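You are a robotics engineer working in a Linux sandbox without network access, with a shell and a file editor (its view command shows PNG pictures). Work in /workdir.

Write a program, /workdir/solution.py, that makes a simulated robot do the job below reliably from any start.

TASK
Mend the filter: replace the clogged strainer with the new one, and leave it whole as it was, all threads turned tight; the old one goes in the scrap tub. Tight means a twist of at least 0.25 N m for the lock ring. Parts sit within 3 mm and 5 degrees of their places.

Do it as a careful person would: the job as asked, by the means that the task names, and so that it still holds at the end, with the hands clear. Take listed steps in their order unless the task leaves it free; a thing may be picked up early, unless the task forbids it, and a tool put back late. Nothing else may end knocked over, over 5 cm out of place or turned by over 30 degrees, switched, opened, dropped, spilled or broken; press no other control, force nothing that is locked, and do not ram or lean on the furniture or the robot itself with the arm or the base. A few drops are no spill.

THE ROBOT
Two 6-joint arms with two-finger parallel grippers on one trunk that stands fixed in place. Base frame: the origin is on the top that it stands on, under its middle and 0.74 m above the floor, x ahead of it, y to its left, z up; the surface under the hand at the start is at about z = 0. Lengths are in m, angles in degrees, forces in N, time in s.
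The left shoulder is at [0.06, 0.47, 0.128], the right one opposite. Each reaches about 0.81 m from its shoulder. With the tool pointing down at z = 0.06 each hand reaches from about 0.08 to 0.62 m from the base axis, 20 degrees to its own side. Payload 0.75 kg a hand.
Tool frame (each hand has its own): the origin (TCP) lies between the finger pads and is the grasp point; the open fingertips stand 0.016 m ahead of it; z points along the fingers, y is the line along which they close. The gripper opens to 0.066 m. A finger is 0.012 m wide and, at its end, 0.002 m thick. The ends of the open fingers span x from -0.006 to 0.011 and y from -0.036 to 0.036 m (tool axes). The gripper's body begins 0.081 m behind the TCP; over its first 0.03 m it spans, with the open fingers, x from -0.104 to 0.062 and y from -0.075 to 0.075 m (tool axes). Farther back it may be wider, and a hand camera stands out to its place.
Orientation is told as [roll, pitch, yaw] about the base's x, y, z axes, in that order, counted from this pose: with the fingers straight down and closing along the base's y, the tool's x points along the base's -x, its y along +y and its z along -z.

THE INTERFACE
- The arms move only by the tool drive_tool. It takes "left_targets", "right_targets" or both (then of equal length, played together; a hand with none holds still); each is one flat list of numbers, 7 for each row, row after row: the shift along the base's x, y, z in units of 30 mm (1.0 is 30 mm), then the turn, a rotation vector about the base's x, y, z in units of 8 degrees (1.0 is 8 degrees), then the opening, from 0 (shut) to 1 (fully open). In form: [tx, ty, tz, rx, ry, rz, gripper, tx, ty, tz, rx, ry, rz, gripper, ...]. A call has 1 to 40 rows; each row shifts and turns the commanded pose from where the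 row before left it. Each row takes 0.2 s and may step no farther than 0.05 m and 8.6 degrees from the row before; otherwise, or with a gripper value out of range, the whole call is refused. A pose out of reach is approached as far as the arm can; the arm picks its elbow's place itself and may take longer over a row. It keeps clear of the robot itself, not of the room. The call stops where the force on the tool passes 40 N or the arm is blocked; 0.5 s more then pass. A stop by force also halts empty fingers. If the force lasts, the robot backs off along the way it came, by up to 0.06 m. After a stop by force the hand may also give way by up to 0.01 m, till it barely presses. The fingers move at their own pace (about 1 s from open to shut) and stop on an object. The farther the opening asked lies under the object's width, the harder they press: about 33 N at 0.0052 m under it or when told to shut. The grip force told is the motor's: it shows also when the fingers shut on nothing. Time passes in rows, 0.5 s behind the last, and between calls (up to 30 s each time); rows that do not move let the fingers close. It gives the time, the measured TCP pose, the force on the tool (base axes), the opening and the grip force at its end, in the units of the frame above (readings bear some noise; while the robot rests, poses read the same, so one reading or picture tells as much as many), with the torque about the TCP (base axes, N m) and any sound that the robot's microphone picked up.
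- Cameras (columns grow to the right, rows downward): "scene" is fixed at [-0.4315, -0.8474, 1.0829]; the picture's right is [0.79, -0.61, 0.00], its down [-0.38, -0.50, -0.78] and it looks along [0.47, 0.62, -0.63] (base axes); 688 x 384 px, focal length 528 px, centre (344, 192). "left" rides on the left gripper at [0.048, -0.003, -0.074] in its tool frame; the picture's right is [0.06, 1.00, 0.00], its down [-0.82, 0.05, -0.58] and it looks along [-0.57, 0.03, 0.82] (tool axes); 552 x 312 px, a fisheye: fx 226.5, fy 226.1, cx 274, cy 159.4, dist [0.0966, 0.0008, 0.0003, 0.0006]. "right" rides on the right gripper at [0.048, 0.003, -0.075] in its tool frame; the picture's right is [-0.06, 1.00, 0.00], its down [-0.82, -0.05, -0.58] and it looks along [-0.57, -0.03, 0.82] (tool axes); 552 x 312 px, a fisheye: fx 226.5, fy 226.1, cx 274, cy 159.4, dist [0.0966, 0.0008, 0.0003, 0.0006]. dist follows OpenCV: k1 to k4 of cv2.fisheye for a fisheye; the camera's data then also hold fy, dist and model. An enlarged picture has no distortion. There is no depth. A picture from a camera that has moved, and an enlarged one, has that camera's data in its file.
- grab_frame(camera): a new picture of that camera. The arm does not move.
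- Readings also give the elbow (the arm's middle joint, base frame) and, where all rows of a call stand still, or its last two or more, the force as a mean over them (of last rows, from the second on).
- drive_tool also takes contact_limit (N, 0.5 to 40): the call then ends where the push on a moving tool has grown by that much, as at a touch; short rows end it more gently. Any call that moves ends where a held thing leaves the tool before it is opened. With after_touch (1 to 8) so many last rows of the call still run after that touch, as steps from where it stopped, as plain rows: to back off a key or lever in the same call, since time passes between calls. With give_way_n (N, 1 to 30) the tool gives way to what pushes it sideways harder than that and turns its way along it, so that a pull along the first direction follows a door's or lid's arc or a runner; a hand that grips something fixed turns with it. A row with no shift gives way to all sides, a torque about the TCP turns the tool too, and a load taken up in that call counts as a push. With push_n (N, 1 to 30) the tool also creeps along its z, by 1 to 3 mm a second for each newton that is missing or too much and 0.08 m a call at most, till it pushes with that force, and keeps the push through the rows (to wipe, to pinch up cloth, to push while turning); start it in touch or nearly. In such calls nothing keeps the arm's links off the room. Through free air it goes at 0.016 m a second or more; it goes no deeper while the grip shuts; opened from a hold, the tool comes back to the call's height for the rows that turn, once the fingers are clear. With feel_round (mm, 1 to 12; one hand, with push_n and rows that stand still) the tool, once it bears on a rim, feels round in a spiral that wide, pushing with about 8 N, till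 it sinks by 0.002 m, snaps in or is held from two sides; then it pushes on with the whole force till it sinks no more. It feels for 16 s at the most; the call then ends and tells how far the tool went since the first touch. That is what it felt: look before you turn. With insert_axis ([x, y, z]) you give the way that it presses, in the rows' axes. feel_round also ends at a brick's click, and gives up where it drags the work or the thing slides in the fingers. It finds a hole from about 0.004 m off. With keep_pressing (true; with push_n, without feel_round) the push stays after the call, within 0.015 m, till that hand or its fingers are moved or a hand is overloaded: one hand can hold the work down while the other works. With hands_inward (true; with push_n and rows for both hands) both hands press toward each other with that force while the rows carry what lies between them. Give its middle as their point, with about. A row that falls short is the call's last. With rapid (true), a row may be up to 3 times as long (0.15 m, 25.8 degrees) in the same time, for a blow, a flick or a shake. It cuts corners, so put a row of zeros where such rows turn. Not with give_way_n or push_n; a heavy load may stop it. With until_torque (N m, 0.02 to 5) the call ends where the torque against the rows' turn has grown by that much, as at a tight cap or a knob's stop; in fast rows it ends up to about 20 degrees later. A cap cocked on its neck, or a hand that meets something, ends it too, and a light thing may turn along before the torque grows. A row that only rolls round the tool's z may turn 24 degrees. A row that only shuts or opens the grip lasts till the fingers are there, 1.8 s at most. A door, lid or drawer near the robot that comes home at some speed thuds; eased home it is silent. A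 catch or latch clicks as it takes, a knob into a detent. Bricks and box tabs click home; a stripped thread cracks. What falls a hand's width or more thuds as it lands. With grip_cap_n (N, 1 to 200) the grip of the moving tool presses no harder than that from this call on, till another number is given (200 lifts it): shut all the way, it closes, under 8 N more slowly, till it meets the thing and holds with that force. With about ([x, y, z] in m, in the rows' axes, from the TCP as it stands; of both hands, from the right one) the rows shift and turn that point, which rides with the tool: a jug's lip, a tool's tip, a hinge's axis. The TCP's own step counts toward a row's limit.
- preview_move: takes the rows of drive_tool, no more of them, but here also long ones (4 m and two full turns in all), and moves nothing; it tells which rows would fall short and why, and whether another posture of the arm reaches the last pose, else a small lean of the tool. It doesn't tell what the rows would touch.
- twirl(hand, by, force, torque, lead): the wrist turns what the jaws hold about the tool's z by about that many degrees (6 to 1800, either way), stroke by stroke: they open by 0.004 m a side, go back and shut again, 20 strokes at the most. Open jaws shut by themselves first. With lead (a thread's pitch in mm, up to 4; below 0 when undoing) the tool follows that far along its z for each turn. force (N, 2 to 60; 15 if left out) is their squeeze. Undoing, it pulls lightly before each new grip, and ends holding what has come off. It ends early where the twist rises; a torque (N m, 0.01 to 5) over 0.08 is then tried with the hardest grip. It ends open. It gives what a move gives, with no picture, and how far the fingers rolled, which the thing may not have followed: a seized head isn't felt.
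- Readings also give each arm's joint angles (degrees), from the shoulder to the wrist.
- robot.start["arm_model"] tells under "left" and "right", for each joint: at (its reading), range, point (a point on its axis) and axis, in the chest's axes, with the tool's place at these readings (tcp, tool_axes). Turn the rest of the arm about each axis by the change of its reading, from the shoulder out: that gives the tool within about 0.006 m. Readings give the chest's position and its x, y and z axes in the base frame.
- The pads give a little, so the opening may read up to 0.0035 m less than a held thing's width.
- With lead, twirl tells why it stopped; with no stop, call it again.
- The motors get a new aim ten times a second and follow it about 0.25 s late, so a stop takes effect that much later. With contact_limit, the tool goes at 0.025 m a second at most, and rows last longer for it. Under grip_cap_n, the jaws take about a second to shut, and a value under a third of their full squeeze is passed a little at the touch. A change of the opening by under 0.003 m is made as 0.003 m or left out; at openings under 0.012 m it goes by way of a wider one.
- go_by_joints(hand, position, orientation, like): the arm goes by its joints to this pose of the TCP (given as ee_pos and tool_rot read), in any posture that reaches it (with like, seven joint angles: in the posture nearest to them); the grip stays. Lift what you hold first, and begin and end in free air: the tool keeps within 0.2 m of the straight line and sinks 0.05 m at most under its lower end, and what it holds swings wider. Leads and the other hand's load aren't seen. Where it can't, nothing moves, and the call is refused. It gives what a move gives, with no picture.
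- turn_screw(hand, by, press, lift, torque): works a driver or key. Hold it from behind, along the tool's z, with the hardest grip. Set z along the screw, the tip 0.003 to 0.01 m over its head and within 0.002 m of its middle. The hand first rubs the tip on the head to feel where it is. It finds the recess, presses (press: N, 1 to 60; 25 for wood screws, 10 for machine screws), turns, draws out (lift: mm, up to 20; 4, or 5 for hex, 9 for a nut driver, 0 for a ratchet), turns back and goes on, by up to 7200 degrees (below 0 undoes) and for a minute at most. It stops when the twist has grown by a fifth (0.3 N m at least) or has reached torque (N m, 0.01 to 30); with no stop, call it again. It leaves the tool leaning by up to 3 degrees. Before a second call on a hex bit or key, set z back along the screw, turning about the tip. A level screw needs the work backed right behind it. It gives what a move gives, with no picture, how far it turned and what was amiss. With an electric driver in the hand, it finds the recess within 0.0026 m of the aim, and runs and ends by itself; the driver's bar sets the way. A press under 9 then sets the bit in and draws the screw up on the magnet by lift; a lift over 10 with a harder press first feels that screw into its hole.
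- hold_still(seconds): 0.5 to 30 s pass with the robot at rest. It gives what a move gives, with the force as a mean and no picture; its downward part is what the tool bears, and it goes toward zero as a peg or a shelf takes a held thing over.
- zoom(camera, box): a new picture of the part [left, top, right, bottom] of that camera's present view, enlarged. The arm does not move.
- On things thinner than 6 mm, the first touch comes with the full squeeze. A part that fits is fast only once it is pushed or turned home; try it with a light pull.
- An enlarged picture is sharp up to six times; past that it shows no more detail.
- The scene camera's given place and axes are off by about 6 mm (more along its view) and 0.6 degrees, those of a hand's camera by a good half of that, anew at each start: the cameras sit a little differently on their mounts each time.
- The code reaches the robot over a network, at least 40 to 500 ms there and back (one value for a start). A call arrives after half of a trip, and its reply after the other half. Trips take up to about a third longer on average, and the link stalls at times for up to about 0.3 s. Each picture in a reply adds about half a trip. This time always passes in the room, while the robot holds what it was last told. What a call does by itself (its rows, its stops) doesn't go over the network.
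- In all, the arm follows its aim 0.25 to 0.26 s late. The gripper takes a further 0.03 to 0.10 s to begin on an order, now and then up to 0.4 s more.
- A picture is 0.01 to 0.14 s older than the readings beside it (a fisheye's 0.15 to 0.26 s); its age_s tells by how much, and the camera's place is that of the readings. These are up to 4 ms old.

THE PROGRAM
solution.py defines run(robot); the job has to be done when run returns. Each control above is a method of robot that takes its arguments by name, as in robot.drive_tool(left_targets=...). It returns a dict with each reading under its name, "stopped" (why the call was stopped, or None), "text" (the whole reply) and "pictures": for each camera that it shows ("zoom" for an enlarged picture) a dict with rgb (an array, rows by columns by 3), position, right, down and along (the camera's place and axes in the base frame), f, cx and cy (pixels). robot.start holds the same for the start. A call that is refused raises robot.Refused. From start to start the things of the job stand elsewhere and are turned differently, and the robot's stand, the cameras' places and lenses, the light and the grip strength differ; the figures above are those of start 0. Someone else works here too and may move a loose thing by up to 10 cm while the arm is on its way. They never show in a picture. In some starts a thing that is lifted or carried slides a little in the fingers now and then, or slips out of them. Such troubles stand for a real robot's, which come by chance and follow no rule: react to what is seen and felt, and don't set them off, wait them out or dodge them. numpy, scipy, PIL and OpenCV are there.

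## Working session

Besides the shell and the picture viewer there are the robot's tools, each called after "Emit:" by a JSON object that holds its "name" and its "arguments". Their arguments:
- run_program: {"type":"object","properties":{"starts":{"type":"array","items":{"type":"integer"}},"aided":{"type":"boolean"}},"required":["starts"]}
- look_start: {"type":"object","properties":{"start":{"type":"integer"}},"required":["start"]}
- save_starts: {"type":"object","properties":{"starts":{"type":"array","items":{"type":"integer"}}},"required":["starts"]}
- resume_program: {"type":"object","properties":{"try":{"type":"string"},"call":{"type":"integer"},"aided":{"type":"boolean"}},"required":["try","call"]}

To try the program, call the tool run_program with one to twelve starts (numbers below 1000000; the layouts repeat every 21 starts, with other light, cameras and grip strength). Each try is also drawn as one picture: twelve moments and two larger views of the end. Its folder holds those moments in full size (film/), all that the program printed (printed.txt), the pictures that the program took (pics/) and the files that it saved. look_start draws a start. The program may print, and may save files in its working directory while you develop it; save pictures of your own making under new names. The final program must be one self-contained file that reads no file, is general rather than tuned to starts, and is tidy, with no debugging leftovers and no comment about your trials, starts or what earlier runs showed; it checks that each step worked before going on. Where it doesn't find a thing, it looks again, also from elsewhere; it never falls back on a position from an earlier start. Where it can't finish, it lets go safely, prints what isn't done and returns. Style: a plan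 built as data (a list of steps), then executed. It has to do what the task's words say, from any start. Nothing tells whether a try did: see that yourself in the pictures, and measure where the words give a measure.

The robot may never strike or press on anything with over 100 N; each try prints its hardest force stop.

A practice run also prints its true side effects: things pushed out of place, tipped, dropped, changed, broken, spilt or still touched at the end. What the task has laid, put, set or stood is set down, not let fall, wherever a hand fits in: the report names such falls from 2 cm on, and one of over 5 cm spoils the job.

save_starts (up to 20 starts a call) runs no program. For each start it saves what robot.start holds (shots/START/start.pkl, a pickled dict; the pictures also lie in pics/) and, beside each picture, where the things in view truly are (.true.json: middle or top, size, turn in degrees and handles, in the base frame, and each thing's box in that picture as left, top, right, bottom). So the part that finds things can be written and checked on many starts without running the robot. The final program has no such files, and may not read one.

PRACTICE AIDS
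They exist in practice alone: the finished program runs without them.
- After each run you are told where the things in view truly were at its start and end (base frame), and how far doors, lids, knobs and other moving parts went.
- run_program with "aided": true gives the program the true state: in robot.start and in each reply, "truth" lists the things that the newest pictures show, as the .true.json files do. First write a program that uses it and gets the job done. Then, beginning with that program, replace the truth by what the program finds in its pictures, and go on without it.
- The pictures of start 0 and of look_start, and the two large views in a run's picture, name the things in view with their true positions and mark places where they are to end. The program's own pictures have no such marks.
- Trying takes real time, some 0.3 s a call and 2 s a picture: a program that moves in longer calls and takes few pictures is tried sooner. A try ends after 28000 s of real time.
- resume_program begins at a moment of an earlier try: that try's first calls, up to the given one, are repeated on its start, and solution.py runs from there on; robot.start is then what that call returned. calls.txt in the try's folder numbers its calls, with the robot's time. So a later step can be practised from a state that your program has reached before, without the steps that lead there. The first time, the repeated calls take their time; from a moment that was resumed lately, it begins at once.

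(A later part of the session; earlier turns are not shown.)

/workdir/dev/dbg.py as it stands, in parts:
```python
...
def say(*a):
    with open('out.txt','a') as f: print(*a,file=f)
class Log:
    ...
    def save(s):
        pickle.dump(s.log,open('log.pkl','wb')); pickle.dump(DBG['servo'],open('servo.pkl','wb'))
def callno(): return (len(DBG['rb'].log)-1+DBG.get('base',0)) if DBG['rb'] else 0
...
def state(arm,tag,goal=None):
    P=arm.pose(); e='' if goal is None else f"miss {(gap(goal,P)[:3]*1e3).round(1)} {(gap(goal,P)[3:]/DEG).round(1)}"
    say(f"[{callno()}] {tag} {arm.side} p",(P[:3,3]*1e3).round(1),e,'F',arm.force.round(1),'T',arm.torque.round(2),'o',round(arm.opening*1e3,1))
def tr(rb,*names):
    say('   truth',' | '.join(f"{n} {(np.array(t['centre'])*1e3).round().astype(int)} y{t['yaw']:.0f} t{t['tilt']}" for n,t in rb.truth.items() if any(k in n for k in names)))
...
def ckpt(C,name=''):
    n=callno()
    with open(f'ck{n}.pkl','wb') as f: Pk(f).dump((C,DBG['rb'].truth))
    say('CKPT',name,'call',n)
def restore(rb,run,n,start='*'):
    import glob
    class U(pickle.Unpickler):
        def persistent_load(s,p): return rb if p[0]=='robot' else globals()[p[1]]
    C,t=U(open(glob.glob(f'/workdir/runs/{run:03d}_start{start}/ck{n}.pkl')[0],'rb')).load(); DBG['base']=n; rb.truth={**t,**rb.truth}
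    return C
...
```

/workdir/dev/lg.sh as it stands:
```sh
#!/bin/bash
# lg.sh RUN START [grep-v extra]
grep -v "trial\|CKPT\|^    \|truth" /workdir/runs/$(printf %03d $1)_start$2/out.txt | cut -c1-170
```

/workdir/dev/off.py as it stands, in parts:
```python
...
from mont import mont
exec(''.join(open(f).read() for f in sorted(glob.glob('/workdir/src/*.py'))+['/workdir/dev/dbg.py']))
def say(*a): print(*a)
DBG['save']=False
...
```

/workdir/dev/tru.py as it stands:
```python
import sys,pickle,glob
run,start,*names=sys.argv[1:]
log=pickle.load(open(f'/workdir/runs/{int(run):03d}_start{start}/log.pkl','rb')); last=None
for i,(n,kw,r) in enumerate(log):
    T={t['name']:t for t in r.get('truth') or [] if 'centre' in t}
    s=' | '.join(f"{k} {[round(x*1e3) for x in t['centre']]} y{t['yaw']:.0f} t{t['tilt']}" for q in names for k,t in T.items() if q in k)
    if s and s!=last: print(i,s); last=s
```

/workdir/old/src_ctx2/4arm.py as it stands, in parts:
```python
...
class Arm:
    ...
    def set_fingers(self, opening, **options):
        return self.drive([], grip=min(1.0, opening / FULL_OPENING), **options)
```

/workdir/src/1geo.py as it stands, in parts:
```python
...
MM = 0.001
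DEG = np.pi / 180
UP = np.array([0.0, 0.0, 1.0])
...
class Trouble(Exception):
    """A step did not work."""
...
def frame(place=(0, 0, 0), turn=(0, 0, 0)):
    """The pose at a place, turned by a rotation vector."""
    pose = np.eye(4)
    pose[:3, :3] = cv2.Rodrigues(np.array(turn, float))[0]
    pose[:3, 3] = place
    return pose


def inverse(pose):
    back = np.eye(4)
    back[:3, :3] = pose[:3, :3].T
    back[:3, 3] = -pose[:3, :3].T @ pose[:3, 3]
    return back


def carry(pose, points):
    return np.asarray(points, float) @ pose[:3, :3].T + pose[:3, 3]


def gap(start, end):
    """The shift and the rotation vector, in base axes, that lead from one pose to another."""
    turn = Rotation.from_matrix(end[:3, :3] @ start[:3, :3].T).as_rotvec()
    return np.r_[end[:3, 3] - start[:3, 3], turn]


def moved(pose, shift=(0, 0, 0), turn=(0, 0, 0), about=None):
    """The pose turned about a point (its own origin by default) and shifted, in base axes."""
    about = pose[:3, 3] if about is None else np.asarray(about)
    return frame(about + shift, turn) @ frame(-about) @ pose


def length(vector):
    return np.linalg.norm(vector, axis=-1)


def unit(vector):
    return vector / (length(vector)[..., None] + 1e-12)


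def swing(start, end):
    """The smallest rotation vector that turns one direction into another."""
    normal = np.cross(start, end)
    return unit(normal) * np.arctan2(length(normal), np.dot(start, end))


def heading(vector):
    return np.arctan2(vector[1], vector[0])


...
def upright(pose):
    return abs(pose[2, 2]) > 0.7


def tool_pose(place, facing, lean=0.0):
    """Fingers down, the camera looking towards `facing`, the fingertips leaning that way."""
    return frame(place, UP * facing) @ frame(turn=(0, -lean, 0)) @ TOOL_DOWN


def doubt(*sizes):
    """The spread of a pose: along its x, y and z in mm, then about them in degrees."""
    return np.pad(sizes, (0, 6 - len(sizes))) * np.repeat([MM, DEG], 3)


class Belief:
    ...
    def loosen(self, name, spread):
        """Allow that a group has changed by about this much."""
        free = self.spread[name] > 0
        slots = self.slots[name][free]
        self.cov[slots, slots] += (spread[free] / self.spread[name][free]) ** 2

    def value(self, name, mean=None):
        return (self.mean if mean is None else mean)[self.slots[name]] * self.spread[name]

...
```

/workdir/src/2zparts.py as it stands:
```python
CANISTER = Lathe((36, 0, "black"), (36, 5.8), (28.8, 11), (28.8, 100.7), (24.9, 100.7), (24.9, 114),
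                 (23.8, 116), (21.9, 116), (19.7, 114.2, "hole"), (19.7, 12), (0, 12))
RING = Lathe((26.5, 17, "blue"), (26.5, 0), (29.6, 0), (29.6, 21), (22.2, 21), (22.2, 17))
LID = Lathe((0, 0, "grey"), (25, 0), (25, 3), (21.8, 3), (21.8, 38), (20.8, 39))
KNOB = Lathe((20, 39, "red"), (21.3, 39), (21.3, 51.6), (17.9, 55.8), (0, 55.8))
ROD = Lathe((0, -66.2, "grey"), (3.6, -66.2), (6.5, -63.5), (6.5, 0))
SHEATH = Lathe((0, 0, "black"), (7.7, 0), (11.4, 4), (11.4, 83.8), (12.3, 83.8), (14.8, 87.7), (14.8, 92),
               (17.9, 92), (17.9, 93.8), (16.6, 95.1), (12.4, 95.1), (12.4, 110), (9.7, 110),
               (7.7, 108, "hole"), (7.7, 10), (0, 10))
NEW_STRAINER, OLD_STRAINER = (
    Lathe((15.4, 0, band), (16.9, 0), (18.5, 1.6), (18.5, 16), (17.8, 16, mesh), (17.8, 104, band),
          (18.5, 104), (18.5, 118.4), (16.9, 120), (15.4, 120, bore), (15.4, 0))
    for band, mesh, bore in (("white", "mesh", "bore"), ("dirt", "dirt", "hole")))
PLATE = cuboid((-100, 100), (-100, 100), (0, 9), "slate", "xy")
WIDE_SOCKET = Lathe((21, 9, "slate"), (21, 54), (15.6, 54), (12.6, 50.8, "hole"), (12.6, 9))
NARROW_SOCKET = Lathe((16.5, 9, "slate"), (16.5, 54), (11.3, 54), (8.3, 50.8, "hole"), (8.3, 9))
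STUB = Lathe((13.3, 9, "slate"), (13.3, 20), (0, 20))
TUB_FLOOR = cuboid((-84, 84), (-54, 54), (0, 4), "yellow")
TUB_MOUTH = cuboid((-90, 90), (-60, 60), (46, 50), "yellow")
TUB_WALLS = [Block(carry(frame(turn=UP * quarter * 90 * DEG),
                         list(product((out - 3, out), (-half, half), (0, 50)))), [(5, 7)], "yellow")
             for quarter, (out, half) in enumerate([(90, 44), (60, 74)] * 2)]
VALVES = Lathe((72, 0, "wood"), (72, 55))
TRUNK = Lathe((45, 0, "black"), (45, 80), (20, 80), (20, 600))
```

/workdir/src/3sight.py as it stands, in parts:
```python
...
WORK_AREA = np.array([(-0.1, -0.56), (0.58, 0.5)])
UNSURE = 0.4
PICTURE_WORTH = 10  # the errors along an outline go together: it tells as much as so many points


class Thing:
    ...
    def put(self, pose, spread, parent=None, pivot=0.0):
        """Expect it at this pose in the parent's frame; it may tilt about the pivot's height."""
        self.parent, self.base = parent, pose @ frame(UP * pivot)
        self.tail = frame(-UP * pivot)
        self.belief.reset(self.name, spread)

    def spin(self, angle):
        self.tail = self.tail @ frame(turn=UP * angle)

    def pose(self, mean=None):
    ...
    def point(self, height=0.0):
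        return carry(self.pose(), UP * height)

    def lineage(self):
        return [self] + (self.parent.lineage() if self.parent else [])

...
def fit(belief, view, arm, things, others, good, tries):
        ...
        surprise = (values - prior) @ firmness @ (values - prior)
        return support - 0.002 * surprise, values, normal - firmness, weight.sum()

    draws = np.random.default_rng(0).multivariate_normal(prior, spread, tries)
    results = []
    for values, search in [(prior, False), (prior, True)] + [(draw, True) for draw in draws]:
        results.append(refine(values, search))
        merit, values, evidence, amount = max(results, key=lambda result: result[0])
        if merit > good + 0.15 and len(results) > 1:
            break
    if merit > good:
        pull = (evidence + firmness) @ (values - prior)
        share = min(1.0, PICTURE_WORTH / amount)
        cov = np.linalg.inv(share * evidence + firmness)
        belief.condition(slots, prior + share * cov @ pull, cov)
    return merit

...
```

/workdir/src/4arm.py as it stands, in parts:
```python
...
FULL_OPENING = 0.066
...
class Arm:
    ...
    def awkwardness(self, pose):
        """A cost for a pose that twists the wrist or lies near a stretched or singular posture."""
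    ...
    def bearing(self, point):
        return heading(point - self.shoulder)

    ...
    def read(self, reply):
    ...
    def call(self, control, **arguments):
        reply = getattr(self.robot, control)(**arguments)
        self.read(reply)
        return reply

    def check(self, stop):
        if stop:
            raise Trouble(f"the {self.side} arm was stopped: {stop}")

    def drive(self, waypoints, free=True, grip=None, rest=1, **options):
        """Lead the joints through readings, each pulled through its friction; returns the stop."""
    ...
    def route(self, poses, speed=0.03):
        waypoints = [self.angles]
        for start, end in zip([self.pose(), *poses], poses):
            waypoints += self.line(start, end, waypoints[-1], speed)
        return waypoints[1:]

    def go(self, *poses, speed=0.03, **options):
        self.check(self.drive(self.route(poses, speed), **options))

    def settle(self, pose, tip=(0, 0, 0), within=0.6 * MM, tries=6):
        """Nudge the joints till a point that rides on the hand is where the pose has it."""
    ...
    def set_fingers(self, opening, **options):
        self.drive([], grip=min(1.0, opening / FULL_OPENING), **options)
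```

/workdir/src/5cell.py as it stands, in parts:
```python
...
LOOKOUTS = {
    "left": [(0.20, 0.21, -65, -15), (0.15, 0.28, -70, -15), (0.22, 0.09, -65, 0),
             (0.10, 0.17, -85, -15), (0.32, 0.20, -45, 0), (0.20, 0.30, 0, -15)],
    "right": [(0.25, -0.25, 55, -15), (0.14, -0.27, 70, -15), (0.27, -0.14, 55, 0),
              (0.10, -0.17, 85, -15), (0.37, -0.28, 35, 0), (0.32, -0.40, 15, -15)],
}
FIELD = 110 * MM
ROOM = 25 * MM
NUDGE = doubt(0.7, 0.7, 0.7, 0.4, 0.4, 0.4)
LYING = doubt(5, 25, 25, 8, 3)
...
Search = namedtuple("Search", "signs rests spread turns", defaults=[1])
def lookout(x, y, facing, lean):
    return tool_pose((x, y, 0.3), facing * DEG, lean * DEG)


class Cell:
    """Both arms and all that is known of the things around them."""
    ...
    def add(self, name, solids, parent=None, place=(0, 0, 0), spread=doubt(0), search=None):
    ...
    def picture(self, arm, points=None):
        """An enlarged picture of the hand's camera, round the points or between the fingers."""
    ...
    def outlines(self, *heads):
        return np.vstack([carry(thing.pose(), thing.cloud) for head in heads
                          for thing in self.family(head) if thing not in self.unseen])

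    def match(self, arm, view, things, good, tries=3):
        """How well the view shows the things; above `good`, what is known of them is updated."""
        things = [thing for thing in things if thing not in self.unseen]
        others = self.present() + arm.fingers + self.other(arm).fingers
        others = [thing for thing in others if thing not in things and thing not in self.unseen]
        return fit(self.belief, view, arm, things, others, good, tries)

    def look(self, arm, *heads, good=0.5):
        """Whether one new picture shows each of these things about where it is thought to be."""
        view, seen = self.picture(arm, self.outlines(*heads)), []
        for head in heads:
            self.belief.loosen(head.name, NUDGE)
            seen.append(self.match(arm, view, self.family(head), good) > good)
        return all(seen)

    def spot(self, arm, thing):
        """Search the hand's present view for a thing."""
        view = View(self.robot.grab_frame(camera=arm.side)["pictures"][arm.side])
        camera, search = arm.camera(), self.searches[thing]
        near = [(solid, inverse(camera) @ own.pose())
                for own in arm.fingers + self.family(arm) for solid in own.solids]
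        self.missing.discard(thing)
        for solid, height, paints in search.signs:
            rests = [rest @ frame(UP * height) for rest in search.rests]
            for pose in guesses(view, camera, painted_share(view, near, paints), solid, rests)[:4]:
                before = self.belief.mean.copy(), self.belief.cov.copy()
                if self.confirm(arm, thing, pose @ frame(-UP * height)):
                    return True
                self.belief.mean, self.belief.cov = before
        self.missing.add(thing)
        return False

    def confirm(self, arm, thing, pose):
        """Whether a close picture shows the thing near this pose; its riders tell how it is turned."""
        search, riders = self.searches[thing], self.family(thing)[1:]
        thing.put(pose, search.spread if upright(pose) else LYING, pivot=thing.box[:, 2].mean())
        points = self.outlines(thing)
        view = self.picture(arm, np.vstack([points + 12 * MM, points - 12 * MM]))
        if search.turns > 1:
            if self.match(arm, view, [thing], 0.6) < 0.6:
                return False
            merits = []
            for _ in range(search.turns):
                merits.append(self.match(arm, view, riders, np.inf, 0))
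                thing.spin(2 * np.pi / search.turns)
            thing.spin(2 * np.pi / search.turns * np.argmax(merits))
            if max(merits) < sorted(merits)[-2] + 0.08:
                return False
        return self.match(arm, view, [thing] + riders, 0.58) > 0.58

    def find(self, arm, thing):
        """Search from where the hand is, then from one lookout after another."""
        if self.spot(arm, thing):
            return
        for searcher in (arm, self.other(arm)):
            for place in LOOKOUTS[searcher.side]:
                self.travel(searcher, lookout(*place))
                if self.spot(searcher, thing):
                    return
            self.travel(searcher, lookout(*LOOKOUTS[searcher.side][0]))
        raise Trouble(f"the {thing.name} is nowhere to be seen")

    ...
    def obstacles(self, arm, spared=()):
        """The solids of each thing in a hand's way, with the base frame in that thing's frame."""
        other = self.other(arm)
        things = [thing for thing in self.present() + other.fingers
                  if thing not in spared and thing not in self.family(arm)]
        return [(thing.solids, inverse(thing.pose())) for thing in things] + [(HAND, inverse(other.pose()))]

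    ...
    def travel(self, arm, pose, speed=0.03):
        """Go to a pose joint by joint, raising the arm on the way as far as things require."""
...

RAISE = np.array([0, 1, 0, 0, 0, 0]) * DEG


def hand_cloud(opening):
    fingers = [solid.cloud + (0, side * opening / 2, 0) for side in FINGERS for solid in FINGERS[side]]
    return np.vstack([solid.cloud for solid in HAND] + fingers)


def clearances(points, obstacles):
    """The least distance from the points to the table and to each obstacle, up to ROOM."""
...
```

```bash
cd /workdir; mkdir -p old/src_ctx3; cp src/*.py old/src_ctx3/; python3 - <<'E'
s=open('src/3sight.py').read()
s=s.replace('''    def spin(self, angle):
        self.tail = self.tail @ frame(turn=UP * angle)
''','''    def nudge(self, rise=0.0, spin=0.0):
        self.tail = self.tail @ frame(UP * rise, UP * spin)
''')
s=s.replace("if merit > good + 0.15 and len(results) > 1:","if merit > PLAIN and len(results) > 1:")
s=s.replace("UNSURE = 0.4\n","UNSURE = 0.4\nLIKELY, SURE, PLAIN = 0.42, 0.6, 0.72  # shares of an outline that a picture bears out\n")
open('src/3sight.py','w').write(s)

s=open('src/5cell.py').read()
old=s[s.index("    def look(self"):s.index("    def spot(self")]
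new='''    def look(self, arm, *heads, good=LIKELY, around=()):
        """Whether one new picture shows each of these things about where it is thought to be."""
        view, seen = self.picture(arm, self.outlines(*around or heads)), []
        for head in heads:
            self.belief.loosen(head.name, NUDGE)
            seen.append(self.match(arm, view, self.family(head), good) > good)
        return all(seen)

'''
s=s.replace(old,new)
s=s.replace("if self.match(arm, view, [thing], 0.6) < 0.6:","if self.match(arm, view, [thing], SURE) < SURE:")
s=s.replace("thing.spin(2 * np.pi / search.turns)","thing.nudge(spin=2 * np.pi / search.turns)").replace("thing.spin(2 * np.pi / search.turns * np.argmax(merits))","thing.nudge(spin=2 * np.pi / search.turns * np.argmax(merits))")
s=s.replace("[thing] + riders, 0.58) > 0.58","[thing] + riders, SURE) > SURE")
s=s.replace('''            self.travel(searcher, lookout(*LOOKOUTS[searcher.side][0]))
''','''            self.travel(searcher, lookout(*RESTS[searcher.side]))
''')
s=s.replace("FIELD = 110 * MM\n",'''RESTS = {"left": (0.20, 0.37, -45, -15), "right": (0.27, -0.37, 40, -15)}
FIELD = 110 * MM
RAISE = np.array([0, 1, 0, 0, 0, 0]) * DEG
''').replace('''RAISE = np.array([0, 1, 0, 0, 0, 0]) * DEG


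def hand_cloud''','def hand_cloud')
open('src/5cell.py','w').write(s)
E
cat > src/6job.py <<'E'


# ------------------------------------------------------------------------------------- the job

PAD = np.array([2.7, 0, 8]) * MM
STANDOFF, HOVER, RELEASE, PLAY = 55 * MM, 12 * MM, 2 * MM, 18 * MM
SPINS = [frame(turn=UP * angle * DEG) for angle in range(0, 360, 15)]
IN_HAND, SLID = doubt(2, 0.4, 2, 1, 3), doubt(3, 0.3, 5, 0.7, 6)
SETTLED, SHIFTED = doubt(1.5, 1.5, 3, 1.5, 1.5), doubt(6, 6, 4, 3, 3, 3)
LID_HEIGHT = 116.2 * MM
RING_TIGHT, RING_FREE, RING_HANGING = 101.8 * MM, 110.8 * MM, -14.1 * MM
RISE_PER_RADIAN = 3 * MM / (2 * np.pi)
TWIST = 0.45
TRIES = 5

# How a part is held: its width there, the height at which the pads lie, the squeeze in N.
Grip = namedtuple("Grip", "width height force")
# Where a part goes: the holder, the part's possible poses in the holder's frame, how far it
# must rise to come free, and by how much its middle may be off.
Seat = namedtuple("Seat", "holder poses depth slack")


def flat(span, height=0.0):
    return [frame(UP * height, UP * angle * DEG) for angle in range(0, span, 6)]


def on_side(span, height, dip=0.0):
    return [pose @ frame(turn=(0, 90 * DEG + dip, 0)) for pose in flat(span, height)]


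def furnish(cell):
    """Tell the cell what things there are, how they fit together and how to search for them."""
    standing, loose = doubt(25, 25), doubt(0.8, 0.8, 1, 0.7, 0.7)
    cell.add("trunk", [TRUNK])
    cell.add("canister", [CANISTER], search=Search(
        [(KNOB, LID_HEIGHT, ["red"]), (CANISTER, 0, ["black", "hole"])], [np.eye(4)], standing))
    cell.add("valves", [VALVES], "canister")
    cell.add("board", [PLATE], search=Search(
        [(PLATE, 0, ["slate", "black", "bore", "hole"])], flat(90), doubt(25, 25, 0, 0, 0, 6), 4))
    cell.add("wide socket", [WIDE_SOCKET], "board", (60, 60, 0))
    cell.add("narrow socket", [NARROW_SOCKET], "board", (60, -60, 0))
    cell.add("stub", [STUB], "board", (-55, 55, 0))
    cell.add("tub", [TUB_FLOOR, *TUB_WALLS], search=Search(
        [(TUB_MOUTH, 0, ["yellow"])], flat(180), doubt(25, 25, 0, 0, 0, 6)))
    strainer_rests = [frame(UP * 6 * MM)] + on_side(180, 19 * MM)
    cell.add("new strainer", [NEW_STRAINER], search=Search(
        [(NEW_STRAINER, 0, ["white", "mesh", "grey"])], strainer_rests, doubt(25, 25, 4)))
    cell.add("old strainer", [OLD_STRAINER], "canister", (0, 0, 12), loose, Search(
        [(OLD_STRAINER, 0, ["dirt"])], strainer_rests, doubt(25, 25, 4)))
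    cell.add("sheath", [SHEATH], "canister", (0, 0, 40), loose, Search(
        [(SHEATH, 0, ["black", "hole"])], on_side(360, 11 * MM, -4 * DEG), standing))
    cell.add("lid", [LID], "canister", (0, 0, 116.2), doubt(0.2, 0.2, 0.2), Search(
        [(KNOB, 0, ["red"])], on_side(360, 28 * MM), standing))
    cell.add("ring", [RING], "lid", (0, 0, -14.4), doubt(0.2, 0.2, 0.5))
    cell.add("magnet", [KNOB, ROD], "lid", spread=doubt(0, 0, 0.3))
    cell.unseen = {cell.things["trunk"], cell.things["valves"]}


def grasp_pose(height, lean):
    """The tool in a part's frame, its pads at this height of the part's axis."""
    return tool_pose(UP * height, 0.0, lean * DEG) @ frame(-PAD)


def backed(tool, way=STANDOFF):
    return tool @ frame(-UP * way)


def end_for_end(part):
    return frame(UP * part.box[:, 2].max(), (0, np.pi, 0))


GRIPS = {
    "lid": Grip(43 * MM, 31 * MM, 25),
    "sheath": Grip(24 * MM, 107 * MM, 20),
    "old strainer": Grip(36.7 * MM, 115 * MM, 20),
    "new strainer": Grip(36.7 * MM, 115 * MM, 20),
}
LEANS = {25: 0.0, 35: 0.3, 15: 0.3, 5: 1.0, 75: 1.0, 85: 1.2, 65: 1.5, 50: 2.0}  # with their costs
TUB_POSES = [frame(UP * 23 * MM, UP * angle) @ frame(turn=(0, 90 * DEG, 0)) @ frame(-UP * 66 * MM)
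             for angle in (0, np.pi)]
BOARD_POSES = [frame((x * MM, y * MM, 9 * MM)) for x, y in product((-65, -10), (-65, -10))]
SEATS = {
    ("lid", "canister"): Seat("canister", [frame(UP * LID_HEIGHT)], 100 * MM, 3 * MM),
    ("sheath", "canister"): Seat("canister", [frame(UP * 40 * MM)], 92 * MM, 3 * MM),
    ("old strainer", "canister"): Seat("canister", [frame(UP * 12 * MM)], 104 * MM, 3 * MM),
    ("new strainer", "canister"): Seat("canister", [frame(UP * 12 * MM)], 104 * MM, 3 * MM),
    ("lid", "narrow socket"): Seat("narrow socket", [frame(UP * 75.2 * MM)], 45 * MM, 10 * MM),
    ("sheath", "wide socket"): Seat("wide socket", [frame(UP * 9 * MM)], 45 * MM, 10 * MM),
    ("old strainer", "tub"): Seat("tub", TUB_POSES, 50 * MM, 50 * MM),
    ("new strainer", "board"): Seat("board", BOARD_POSES, 20 * MM, 15 * MM),
}


class Job:
    """The actions that the plan is made of; each one looks before it acts and checks afterwards."""

    def __init__(self, robot):
        self.cell = Cell(robot)
        furnish(self.cell)
        self.belief, self.things = self.cell.belief, self.cell.things
        self.left, self.right = self.cell.arms.values()
        self.canister, self.lid, self.ring = (self.things[name] for name in ("canister", "lid", "ring"))
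        self.seats = {self.things[name]: SEATS[name, "canister"] for name in ("lid", "sheath", "old strainer")}
        self.ways_out, self.dropped = {}, set()

    # Knowing where things are

    def calibrate(self, side):
        """Learn from the picture of its own fingers how a hand's camera sits."""
        arm = self.cell.arms[side]
        for place in LOOKOUTS[side]:
            self.cell.travel(arm, lookout(*place))
            if self.cell.match(arm, self.cell.picture(arm), arm.fingers, PLAIN, 8) > PLAIN:
                return
        raise Trouble(f"the {side} camera does not show its own fingers")

    def survey(self, side, *names):
        """Find the things that stand free, where they were or else anywhere."""
        arm = self.cell.arms[side]
        for thing in map(self.things.get, names):
            if thing.parent is None:
                self.cell.travel(arm, lookout(*LOOKOUTS[side][0]))
                if thing in self.cell.missing or not self.cell.look(arm, thing, good=SURE):
                    self.cell.find(arm, thing)
        self.withdraw(side)

    def expect(self, arm, thing):
        """Look at a thing close by, and at what it stands on."""
        heads = dict.fromkeys([thing.lineage()[-1], thing])
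        if not self.cell.look(arm, *heads, around=[thing]):
            for head in heads:
                self.belief.loosen(head.name, SHIFTED)
            if not self.cell.look(arm, *heads, good=(LIKELY + SURE) / 2, around=[thing]):
                raise Trouble(f"the {thing.name} is not where it was")

    def seat_in(self, part, seat, pose):
        spread = SETTLED if upright(pose) else LYING / 2
        part.put(pose, spread, self.things[seat.holder], part.box[:, 2].mean())
        self.seats[part] = seat
        if part is self.lid and seat.holder == "canister":
            self.ring.put(frame(UP * (RING_FREE - LID_HEIGHT)), doubt(0.5, 0.5, 2), part)

    def sits(self, part, seat):
        off = length(self.belief.value(part.name)[:3])
        return self.seats.get(part) is seat and off < seat.slack

    def retrace(self, part):
        """Look for a part that has left the fingers: in its seats first, then everywhere."""
        self.cell.missing.discard(part)
        for (name, holder), seat in SEATS.items():
            if name == part.name and holder != "board":
                arm = self.right if "socket" in holder else self.left
                self.seat_in(part, seat, seat.poses[0])
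                self.cell.travel(arm, lookout(*LOOKOUTS[arm.side][0]))
                if self.cell.look(arm, part, good=SURE):
                    return
        self.seats[part] = None
        self.cell.find(self.left if part.name == "old strainer" else self.right, part)

    # Choosing how to hold

    def station(self, arm, grasp, poses, depth, opening, part, holder=None):
        """The cost and the pose of the handiest way round to have a held part at one of the poses."""
        options = []
        for pose, spin in product(poses, SPINS):
            tool = pose @ spin @ grasp
            stops = [backed(tool), tool, moved(tool, UP * depth)]
            options.append((max(arm.awkwardness(stop) for stop in stops), pose @ spin, stops))
        hand, load = hand_cloud(opening), carry(inverse(part.pose()), self.cell.outlines(part))
        own = self.cell.family(part)
        fitting = self.cell.family(holder) if holder is self.canister else holder.lineage() if holder else []
        around_hand, around_load = self.cell.obstacles(arm, own), self.cell.obstacles(arm, own + fitting)
        best = np.inf, None
        for cost, pose, (off, on, up) in sorted(options, key=lambda option: option[0]):
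            if cost >= best[0]:
                break
            hands = np.vstack([carry(tool, hand) for tool in (off, backed(on, STANDOFF / 2), on, up)])
            gaps = clearances(hands, around_hand)
            if holder:
                loads = np.vstack([carry(pose, load) + UP * rise for rise in (0, depth / 2, depth)])
                gaps = np.r_[gaps, clearances(loads, around_load)[1:]]
            cost += (((ROOM - gaps) / (10 * MM)) ** 2).sum() if gaps.min() > 0.5 * MM else np.inf
            best = min(best, (cost, pose), key=lambda option: option[0])
        return best

    def seat_station(self, arm, grasp, part, seat):
        holder = self.things[seat.holder]
        poses = [moved(holder.pose() @ pose, UP * RELEASE) for pose in seat.poses]
        return self.station(arm, grasp, poses, seat.depth + HOVER, GRIPS[part.name].width + PLAY, part, holder)

    def depth_of(self, part):
        """How far a part must rise from where it is to be free."""
        seat = self.seats.get(part)
        return seat.depth + HOVER if seat else 50 * MM

    def choose_grasp(self, arm, part, seat):
        """The tool in the part's frame that suits best both where the part is and where it goes.

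        A strainer may be taken by either end; the second pose is that in the part's frame once
        the held end counts as its top.
        """
        grip, best = GRIPS[part.name], (np.inf, None, None)
        ends = [np.eye(4)] + [end_for_end(part)] * ("strainer" in part.name and not upright(part.pose()))
        for lean, cost in LEANS.items():
            grasp = grasp_pose(grip.height, lean)
            if cost < best[0]:
                cost += self.seat_station(arm, grasp, part, seat)[0]
            for end in ends if cost < best[0] else ():
                more, pose = self.station(arm, grasp, [part.pose() @ end], self.depth_of(part),
                                          grip.width + PLAY, part)
                if cost + more < best[0]:
                    best = cost + more, inverse(part.pose()) @ pose @ grasp, grasp
        if best[1] is None:
            raise Trouble(f"no way to hold the {part.name}")
        return best[1:]

    # Taking hold

    def reach(self, arm, thing, grasp, opening):
        """Bring the open fingers round a thing, to a pose in its frame."""
        def tool_at(way):
            return backed(thing.pose() @ grasp, way)

        self.cell.travel(arm, tool_at(STANDOFF))
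        arm.set_fingers(opening)
        for _ in range(3):
            self.expect(arm, thing)
            if length(gap(arm.pose(), tool_at(STANDOFF))[:3]) < 5 * MM:
                break
            self.cell.travel(arm, tool_at(STANDOFF), speed=0.015)
        self.ways_out[arm] = arm.pose()
        for way in (25 * MM, 0.0):
            arm.go(tool_at(way), speed=0.015)
            self.expect(arm, thing)
            arm.settle(tool_at(way), PAD, within=1 * MM, tries=3)
        state(arm, "reached", tool_at(0))

    def grips(self, arm, width):
        return -4 * MM < arm.opening - width < 2.5 * MM

    def clasp(self, arm, width, force):
        if arm.set_fingers(0.0, grip_cap_n=force):
            arm.set_fingers(0.0)
        if not self.grips(arm, width):
            raise Trouble(f"the {arm.side} fingers did not close on a width of {width / MM:.0f} mm")

    def leave(self, arm):
        """Go back out the way the hand came in."""
        if arm in self.ways_out:
            arm.go(self.ways_out[arm], speed=0.015, free=not self.cell.family(arm))
            del self.ways_out[arm]

    def let_go(self, arm, opening):
        arm.set_fingers(opening)
        self.ways_out[arm] = backed(arm.pose())
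        self.leave(arm)

    def take(self, arm, part, seat):
        """Pick a part up and lift it clear."""
        grip, depth, origin = GRIPS[part.name], self.depth_of(part), part.parent
        in_part, in_turned_part = self.choose_grasp(arm, part, seat)
        self.reach(arm, part, in_part, grip.width + PLAY)
        self.clasp(arm, grip.width, grip.force)
        held = inverse(arm.pose()) @ part.pose() @ in_part @ inverse(in_turned_part)
        pinch, axis = carry(held, UP * grip.height), held[:3, 2]
        held = moved(held, pinch * (0, -1, 0), swing(axis, unit(axis * (1, 0, 1))), about=pinch)
        part.put(held, IN_HAND, arm, grip.height)
        start, self.seats[part] = arm.pose(), None
        self.ways_out[arm] = moved(start, UP * depth)
        arm.go(moved(start, UP * 35 * MM), speed=0.008, free=False)
        if part is self.lid:
            self.ring.put(frame(UP * RING_HANGING), doubt(0.3, 0.3, 0.5), part)
            if origin is self.canister and self.came_along(arm):
                arm.go(start, speed=0.005, free=False)
                self.seat_in(part, SEATS["lid", "canister"], frame(UP * LID_HEIGHT))
                self.let_go(arm, grip.width + PLAY)
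                raise Trouble("the lock ring is still on its thread")
        self.leave(arm)

    def came_along(self, arm):
        """Whether the canister hangs from the ring of the lifted lid."""
        view, family = self.cell.picture(arm, self.cell.outlines(self.canister)), self.cell.family(self.canister)
        self.belief.loosen("canister", SHIFTED / 3)
        rise = self.ring.point()[2] - RING_FREE
        self.canister.nudge(rise)
        hanging = self.cell.match(arm, view, family, np.inf)
        self.canister.nudge(-rise)
        return hanging > max(LIKELY, self.cell.match(arm, view, family, np.inf))

    # Setting down

    def watch(self, arm, part, holder, slide):
        """Measure a held part and what it goes into; whether the part shows."""
        if not self.grips(arm, GRIPS[part.name].width):
            raise Trouble(f"the {part.name} has left the fingers")
        view, head = self.cell.picture(arm, self.cell.outlines(part, holder)), holder.lineage()[-1]
        self.belief.loosen(part.name, slide)
        self.belief.loosen(head.name, NUDGE)
        return [self.cell.match(arm, view, self.cell.family(thing), LIKELY, 6) > LIKELY for thing in (part, head)]

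    def set_down(self, arm, part, seat):
        holder = self.things[seat.holder]
        pose = self.seat_station(arm, inverse(part.pose()) @ arm.pose(), part, seat)[1]
        if pose is None:
            raise Trouble(f"no way to bring the {part.name} to the {holder.name}")
        seated = inverse(holder.pose()) @ moved(pose, -UP * RELEASE)
        tip = UP * carry(inverse(part.pose()), self.cell.outlines(part))[:, 2].min()

        def tool_at(rise):
            return moved(holder.pose() @ seated, UP * rise) @ inverse(part.pose()) @ arm.pose()

        def miss(rise):
            return part.point(tip[2]) - carry(holder.pose() @ seated, tip) - UP * rise

        def correct(rise, tries):
            arm.settle(tool_at(rise), carry(inverse(arm.pose()) @ part.pose(), tip), 1 * MM, tries)

        self.cell.travel(arm, tool_at(seat.depth + HOVER + 5 * MM))
        for slide in (SLID, SLID / 3, SLID / 3, SLID / 3, SLID / 3):
            if not all(self.watch(arm, part, holder, slide)):
                raise Trouble(f"the {part.name} is not seen over the {holder.name}")
            rise = seat.depth + 6 * MM
            state(arm, f"hover {(miss(rise) / MM).round(1)}"); relative(part, holder)
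            if length(miss(rise) * (1, 1, 0.5)) < 1.8 * MM:
                break
            if length(miss(rise)) > 5 * MM:
                arm.go(tool_at(rise), speed=0.01)
            correct(rise, 3)
        self.ways_out[arm] = moved(arm.pose(), UP * 6 * MM)
        for rise in (seat.depth - 7 * MM, 45 * MM, 20 * MM, 8 * MM, RELEASE):
            if rise < seat.depth - 6 * MM:
                arm.go(tool_at(rise), speed=0.01, free=False)
                self.watch(arm, part, holder, SLID / 4)
                state(arm, f"rise {rise / MM:.0f} {(miss(rise) / MM).round(1)}")
                correct(rise, 1)
                if miss(rise)[2] > 4 * MM:
                    raise Trouble(f"the {part.name} does not go down into the {holder.name}")
        self.seat_in(part, seat, seated)
        self.let_go(arm, GRIPS[part.name].width + PLAY)

    def move(self, side, name, holder):
        """Bring a part to its seat in the holder and see that it sits there."""
        arm, part, seat = self.cell.arms[side], self.things[name], SEATS[name, holder]
        if self.sits(part, seat):
            return
        if part.parent is not arm:
            self.take(arm, part, seat)
        self.set_down(arm, part, seat)
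        self.expect(arm, part)
        if not self.sits(part, seat):
            raise Trouble(f"the {name} does not sit right in the {holder}")

    def withdraw(self, side):
        self.cell.travel(self.cell.arms[side], lookout(*RESTS[side]))

    # The lock ring

    def ring_height(self):
        return (inverse(self.canister.pose()) @ self.ring.pose())[2, 3]

    def over_ring(self, facing):
        return tool_pose(self.canister.point(self.ring_height() + 22 * MM), facing)

    def set_hands(self):
        """One hand holds the canister, the other straddles the ring; returns its span of facings."""
        grasp = grasp_pose(83 * MM, 85) @ frame(UP * 2 * MM)
        pose = self.station(self.right, grasp, [self.canister.pose()], 0.0, FULL_OPENING, self.canister)[1]
        if pose is None:
            raise Trouble("no room to hold the canister")
        self.reach(self.right, self.canister, inverse(self.canister.pose()) @ pose @ grasp, FULL_OPENING)
        self.clasp(self.right, 57.6 * MM, 200)
        low = heading(-self.right.pose()[:3, 2]) + 48 * DEG
        high = min(low + 140 * DEG, self.left.bearing(self.canister.point()) + 155 * DEG)
        self.reach(self.left, self.canister, inverse(self.canister.pose()) @ self.over_ring(low), FULL_OPENING)
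        return low, high

    def clear_hands(self):
        self.let_go(self.left, FULL_OPENING)
        self.let_go(self.right, FULL_OPENING)

    def stroke(self, start, end, speed, **options):
        """Grip the ring facing one way, turn it to face another and let go; returns any stop."""
        arm = self.left
        arm.go(self.over_ring(start))
        self.expect(arm, self.canister)
        arm.settle(self.over_ring(start), within=1 * MM, tries=2)
        self.clasp(arm, 58.7 * MM, 200)
        state(arm, f"gripped, ring {self.ring_height() / MM:.1f}", self.over_ring(start))
        gripped = arm.pose()
        goal = moved(gripped, UP * RISE_PER_RADIAN * (end - start)) @ frame(turn=-UP * (end - start))
        stop = arm.drive(arm.route([goal], speed), free=False, **options)
        turned = gap(gripped, arm.pose())[5]
        state(arm, f"turned {turned / DEG:.0f}", goal)
        self.ring.nudge(min(RISE_PER_RADIAN * turned, RING_FREE - self.ring_height()))
        self.belief.loosen("ring", doubt(0, 0, 1))
        arm.set_fingers(FULL_OPENING)
        return stop

    def undo_ring(self):
        if self.lid.parent is not self.canister:
            return
        low, high = self.set_hands()
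        owed = (RING_FREE + 1.8 * MM - self.ring_height()) / RISE_PER_RADIAN
        for _ in range(int(6 * 2 * np.pi / (high - low))):
            self.left.check(self.stroke(low, high, 0.03))
            owed -= high - low
            if owed < 0 and self.ring_height() > RING_FREE - 1 * MM:
                self.clear_hands()
                return
        raise Trouble("the lock ring does not come undone")

    def tighten_ring(self):
        low, high = self.set_hands()
        for _ in range(int(6 * 2 * np.pi / (high - low))):
            near = self.ring_height() < RING_TIGHT + 2.5 * MM
            if self.stroke(high, low, 0.006 if near else 0.02, until_torque=TWIST):
                self.clear_hands()
                return
        raise Trouble("the lock ring does not get tight")

    # When something went wrong

    def free(self, arm):
        """Bring a hand out of the work; it keeps a part that it still holds."""
        arm.call("hold_still", seconds=1)
        for part in self.cell.family(arm)[:1]:
            if not self.grips(arm, GRIPS[part.name].width):
                self.dropped.add(part)
                self.cell.missing.add(part)
                part.put(part.pose(), LYING)
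        if not self.cell.family(arm):
            arm.set_fingers(max(arm.opening + PLAY, 45 * MM))
        self.leave(arm)
        self.withdraw(arm.side)

    def recover(self):
        self.free(self.left)
        self.free(self.right)
        self.survey("left", "canister", "tub")
        self.survey("right", "board", *["new strainer"] * (self.things["new strainer"] not in self.dropped))
        for part in list(self.dropped):
            self.retrace(part)
            self.dropped.discard(part)
            self.withdraw("left")


Step = namedtuple("Step", "title actions")

PLAN = [
    Step("find the things", [
        (Job.calibrate, "right"), (Job.survey, "right", "board", "new strainer"),
        (Job.calibrate, "left"), (Job.survey, "left", "canister", "tub")]),
    Step("undo the ring and take off the lid with the magnet", [
        (Job.undo_ring,), (Job.withdraw, "left"), (Job.move, "right", "lid", "narrow socket")]),
    Step("take out the sheath", [(Job.move, "right", "sheath", "wide socket")]),
    Step("lay the clogged strainer in the tub", [
        (Job.move, "left", "old strainer", "tub"), (Job.withdraw, "left")]),
    Step("put the new strainer in", [(Job.move, "right", "new strainer", "canister")]),
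    Step("put the sheath back", [(Job.move, "right", "sheath", "canister")]),
    Step("put the lid back with the magnet", [(Job.move, "right", "lid", "canister")]),
    Step("tighten the ring", [(Job.tighten_ring,)]),
    Step("clear the hands", [(Job.withdraw, "left"), (Job.withdraw, "right")]),
]


def attempt(job, step):
    """Whether the step worked, at once or after clearing the hands and looking again."""
    for tried in range(TRIES):
        try:
            if tried:
                job.recover()
            for action, *arguments in step.actions:
                action(job, *arguments)
            return True
        except (Trouble, job.cell.robot.Refused) as trouble:
            print(f"Trying to {step.title}: {trouble}")
    return False


def run(robot):
    job = Job(robot)
    for index, step in enumerate(PLAN):
        if not attempt(job, step):
            print("Not done:", "; ".join(step.title for step in PLAN[index:]))
            return
    print("The filter is mended.")
E
python3 - <<'E'
s=open('/workdir/src/4arm.py').read()
s=s.replace("        self.drive([], grip=min(1.0, opening / FULL_OPENING), **options)","        return self.drive([], grip=min(1.0, opening / FULL_OPENING), **options)")
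open('/workdir/src/4arm.py','w').write(s)
s=open('/workdir/dev/dbg.py').read()
s+='''
TRUE={'lid':('filter lid',19.5),'sheath':('magnet sheath',55),'old strainer':('clogged strainer',60),'new strainer':('strainer',60),'canister':('filter canister',58),'board':('service board',27),'tub':('scrap tub',25)}
def relative(part,holder):
    T=DBG['rb'].truth; head=holder.lineage()[-1]
    if TRUE[part.name][0] in T and TRUE[head.name][0] in T:
        a,b=(np.array(T[TRUE[t.name][0]]['centre']) for t in(part,head)); e=part.point(TRUE[part.name][1]*MM)-head.point(TRUE[head.name][1]*MM)
        say('      est-true',((e-(a-b))/MM).round(1),'tilt',T[TRUE[part.name][0]]['tilt'],round(float(np.degrees(np.arccos(part.pose()[2,2]))),1))
def print(*a,**k):
    import builtins
    if k: builtins.print(*a,**k)
    else: builtins.print(*a); say('!!',callno(),*a) if DBG['rb'] else None
'''
open('/workdir/dev/dbg.py','w').write(s)
E
cat > dev/full.py <<'E'
RESUME=None   # (run, call, start)
STOP=99
TRIES=3
DBG['rec']=True
def run(robot):
    rb=Log(robot); DBG['rb']=rb
    try:
        if RESUME: J,first=restore(rb,*RESUME)
        else: J,first=Job(rb),0
        for i,step in list(enumerate(PLAN))[first:STOP]:
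            say('==',i,step.title,'call',callno()); ckpt((J,i))
            ok=attempt(J,step); tr(rb,'canister','lid','ring','magnet','strainer')
            if not ok: print('GAVE UP',i); break
        else: print('DONE'); ckpt((J,STOP))
    except Exception: say(traceback.format_exc()); print('CRASH')
    finally: rb.save()
E
dev/build.sh dev/full.py; sed -i 's/^def say(\*a): print(\*a)/del print\ndef say(*a): print(*a)/' dev/off.py
```

```text
(no output)
```

Emit:
{"name": "run_program", "arguments": {"starts": [0,5,12], "aided": true}}

```text
start 0: the program ran to its end; ended at 765 s after 445 calls; force stops 1, the hardest at 49 N; side effects: mf strainer is still touched; picture: runs/021_start0/film.png
truly, at the start (base frame, m): filter canister middle [0.129, 0.023, 0.058], turned -78.0 degrees; strainer middle [0.145, -0.233, 0.069], turned -163.0 degrees; filter lid middle [0.129, 0.023, 0.136], turned -78.0 degrees; lock ring middle [0.129, 0.023, 0.112], turned -78.0 degrees; red magnet middle [0.129, 0.023, 0.111], turned -78.0 degrees; scrap tub top [0.116, 0.257, 0.004], turned -95.0 degrees; leaflet middle [0.365, 0.337, 0.133], turned -90.0 degrees; plug middle [0.542, -0.71, 0.134], turned -90.0 degrees; scrap tub middle [0.116, 0.257, 0.025], turned -95.0 degrees; service board middle [0.165, -0.25, 0.027], turned -98.0 degrees
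truly, at the end (base frame, m): filter canister middle [0.152, 0.024, 0.058], turned -64.0 degrees; strainer middle [0.217, -0.411, 0.289], turned 128.0 degrees; magnet sheath middle [0.234, -0.197, 0.064], turned -96.0 degrees; filter lid middle [0.217, -0.317, 0.039], turned -87.0 degrees; lock ring middle [0.218, -0.318, 0.02], turned -110.0 degrees; red magnet middle [0.217, -0.318, 0.07], turned -86.0 degrees; clogged strainer middle [0.121, 0.262, 0.023], turned -5.0 degrees; scrap tub top [0.116, 0.257, 0.004], turned -95.0 degrees; leaflet middle [0.365, 0.337, 0.133], turned -90.0 degrees; scrap tub middle [0.116, 0.257, 0.025], turned -95.0 degrees; service board middle [0.166, -0.25, 0.027], turned -98.0 degrees
Trying to undo the ring and take off the lid with the magnet: the left arm was stopped: stopped in row 15 (left hand): the held thing left the tool; the commanded pose is now the measured one
Trying to undo the ring and take off the lid with the magnet: the right arm was stopped: stopped in row 18 (right hand): the force on the tool passed its limit at 49 N (the readings are from after the stop); the commanded pose is now the measured one
Trying to put the new strainer in: the new strainer is not seen over the canister
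Trying to put the new strainer in: the tub is nowhere to be seen
Trying to put the new strainer in: the tub is nowhere to be seen
GAVE UP 4

start 5: the program ran to its end; ended at 750 s after 439 calls; force stops 1, the hardest at 41 N; side effects: mf sheath is still touched; picture: runs/021_start5/film.png
truly, at the start (base frame, m): filter canister middle [0.281, 0.09, 0.058], turned -99.0 degrees; strainer middle [0.261, -0.259, 0.069], turned -50.0 degrees; filter lid middle [0.281, 0.09, 0.136], turned -99.0 degrees; lock ring middle [0.281, 0.09, 0.112], turned -99.0 degrees; red magnet middle [0.281, 0.09, 0.111], turned -99.0 degrees; scrap tub top [0.27, 0.314, 0.004], turned -81.0 degrees; leaflet middle [0.516, 0.407, 0.133], turned -75.0 degrees; scrap tub middle [0.27, 0.314, 0.025], turned -81.0 degrees; service board middle [0.292, -0.228, 0.027], turned -81.0 degrees
truly, at the end (base frame, m): filter canister middle [0.277, 0.064, 0.058], turned -69.0 degrees; strainer middle [0.278, 0.065, 0.072], turned -21.0 degrees; magnet sheath middle [0.281, 0.064, 0.208], turned -72.0 degrees; filter lid middle [0.361, -0.276, 0.095], turned -138.0 degrees; lock ring middle [0.36, -0.277, 0.071], turned -66.0 degrees; red magnet middle [0.36, -0.277, 0.07], turned -138.0 degrees; clogged strainer middle [0.278, 0.324, 0.023], turned -171.0 degrees; scrap tub top [0.27, 0.314, 0.004], turned -81.0 degrees; scrap tub middle [0.27, 0.314, 0.025], turned -81.0 degrees; leaflet middle [0.516, 0.407, 0.133], turned -75.0 degrees; service board middle [0.292, -0.228, 0.027], turned -81.0 degrees
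Trying to undo the ring and take off the lid with the magnet: the left arm was stopped: stopped in row 19 (left hand): the held thing left the tool; the commanded pose is now the measured one
Trying to undo the ring and take off the lid with the magnet: the right arm was stopped: stopped in row 12 (right hand): the force on the tool passed its limit at 41 N (the readings are from after the stop); the commanded pose is now the measured one
Trying to lay the clogged strainer in the tub: the left arm was stopped: stopped in row 15 (left hand): the arm was blocked (upper arm on something outside); the commanded pose is now the measured one
Trying to lay the clogged strainer in the tub: the old strainer is not seen over the tub
Trying to put the sheath back: the sheath is not seen over the canister
Trying to put the sheath back: the sheath is not seen over the canister
Trying to put the sheath back: the sheath is not seen over the canister
GAVE UP 5

start 12: the program ran to its end; ended at 703 s after 370 calls; force stops 0; side effects: none; picture: runs/021_start12/film.png
truly, at the start (base frame, m): filter canister middle [0.186, 0.079, 0.058], turned -86.0 degrees; strainer middle [0.032, -0.245, 0.019], turned -93.0 degrees; filter lid middle [0.186, 0.079, 0.136], turned -86.0 degrees; lock ring middle [0.186, 0.079, 0.112], turned -86.0 degrees; red magnet middle [0.186, 0.079, 0.111], turned -86.0 degrees; scrap tub top [0.163, 0.283, 0.004], turned -85.0 degrees; leaflet middle [0.425, 0.358, 0.133], turned -96.0 degrees; scrap tub middle [0.163, 0.283, 0.025], turned -85.0 degrees; service board middle [0.217, -0.235, 0.027], turned -92.0 degrees; plug middle [0.592, -0.66, 0.134], turned -90.0 degrees
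truly, at the end (base frame, m): filter canister middle [0.195, 0.057, 0.058], turned -72.0 degrees; strainer middle [0.226, -0.173, 0.027], turned 155.0 degrees; magnet sheath middle [0.279, -0.176, 0.064], turned -100.0 degrees; filter lid middle [0.275, -0.296, 0.094], turned -123.0 degrees; lock ring middle [0.276, -0.296, 0.071], turned -55.0 degrees; red magnet middle [0.275, -0.296, 0.07], turned -123.0 degrees; clogged strainer middle [0.16, 0.289, 0.023], turned 5.0 degrees; scrap tub top [0.163, 0.283, 0.004], turned -85.0 degrees; scrap tub middle [0.163, 0.283, 0.025], turned -85.0 degrees; leaflet middle [0.425, 0.358, 0.133], turned -96.0 degrees; service board middle [0.217, -0.235, 0.027], turned -92.0 degrees
Trying to undo the ring and take off the lid with the magnet: the left arm was stopped: stopped in row 16 (left hand): the held thing left the tool; the commanded pose is now the measured one
Trying to put the new strainer in: the new strainer is not seen over the canister
Trying to put the new strainer in: the new strainer is not seen over the canister
Trying to put the new strainer in: the right arm was stopped: stopped in row 20 (right hand): the held thing left the tool; the commanded pose is now the measured one
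GAVE UP 4
```

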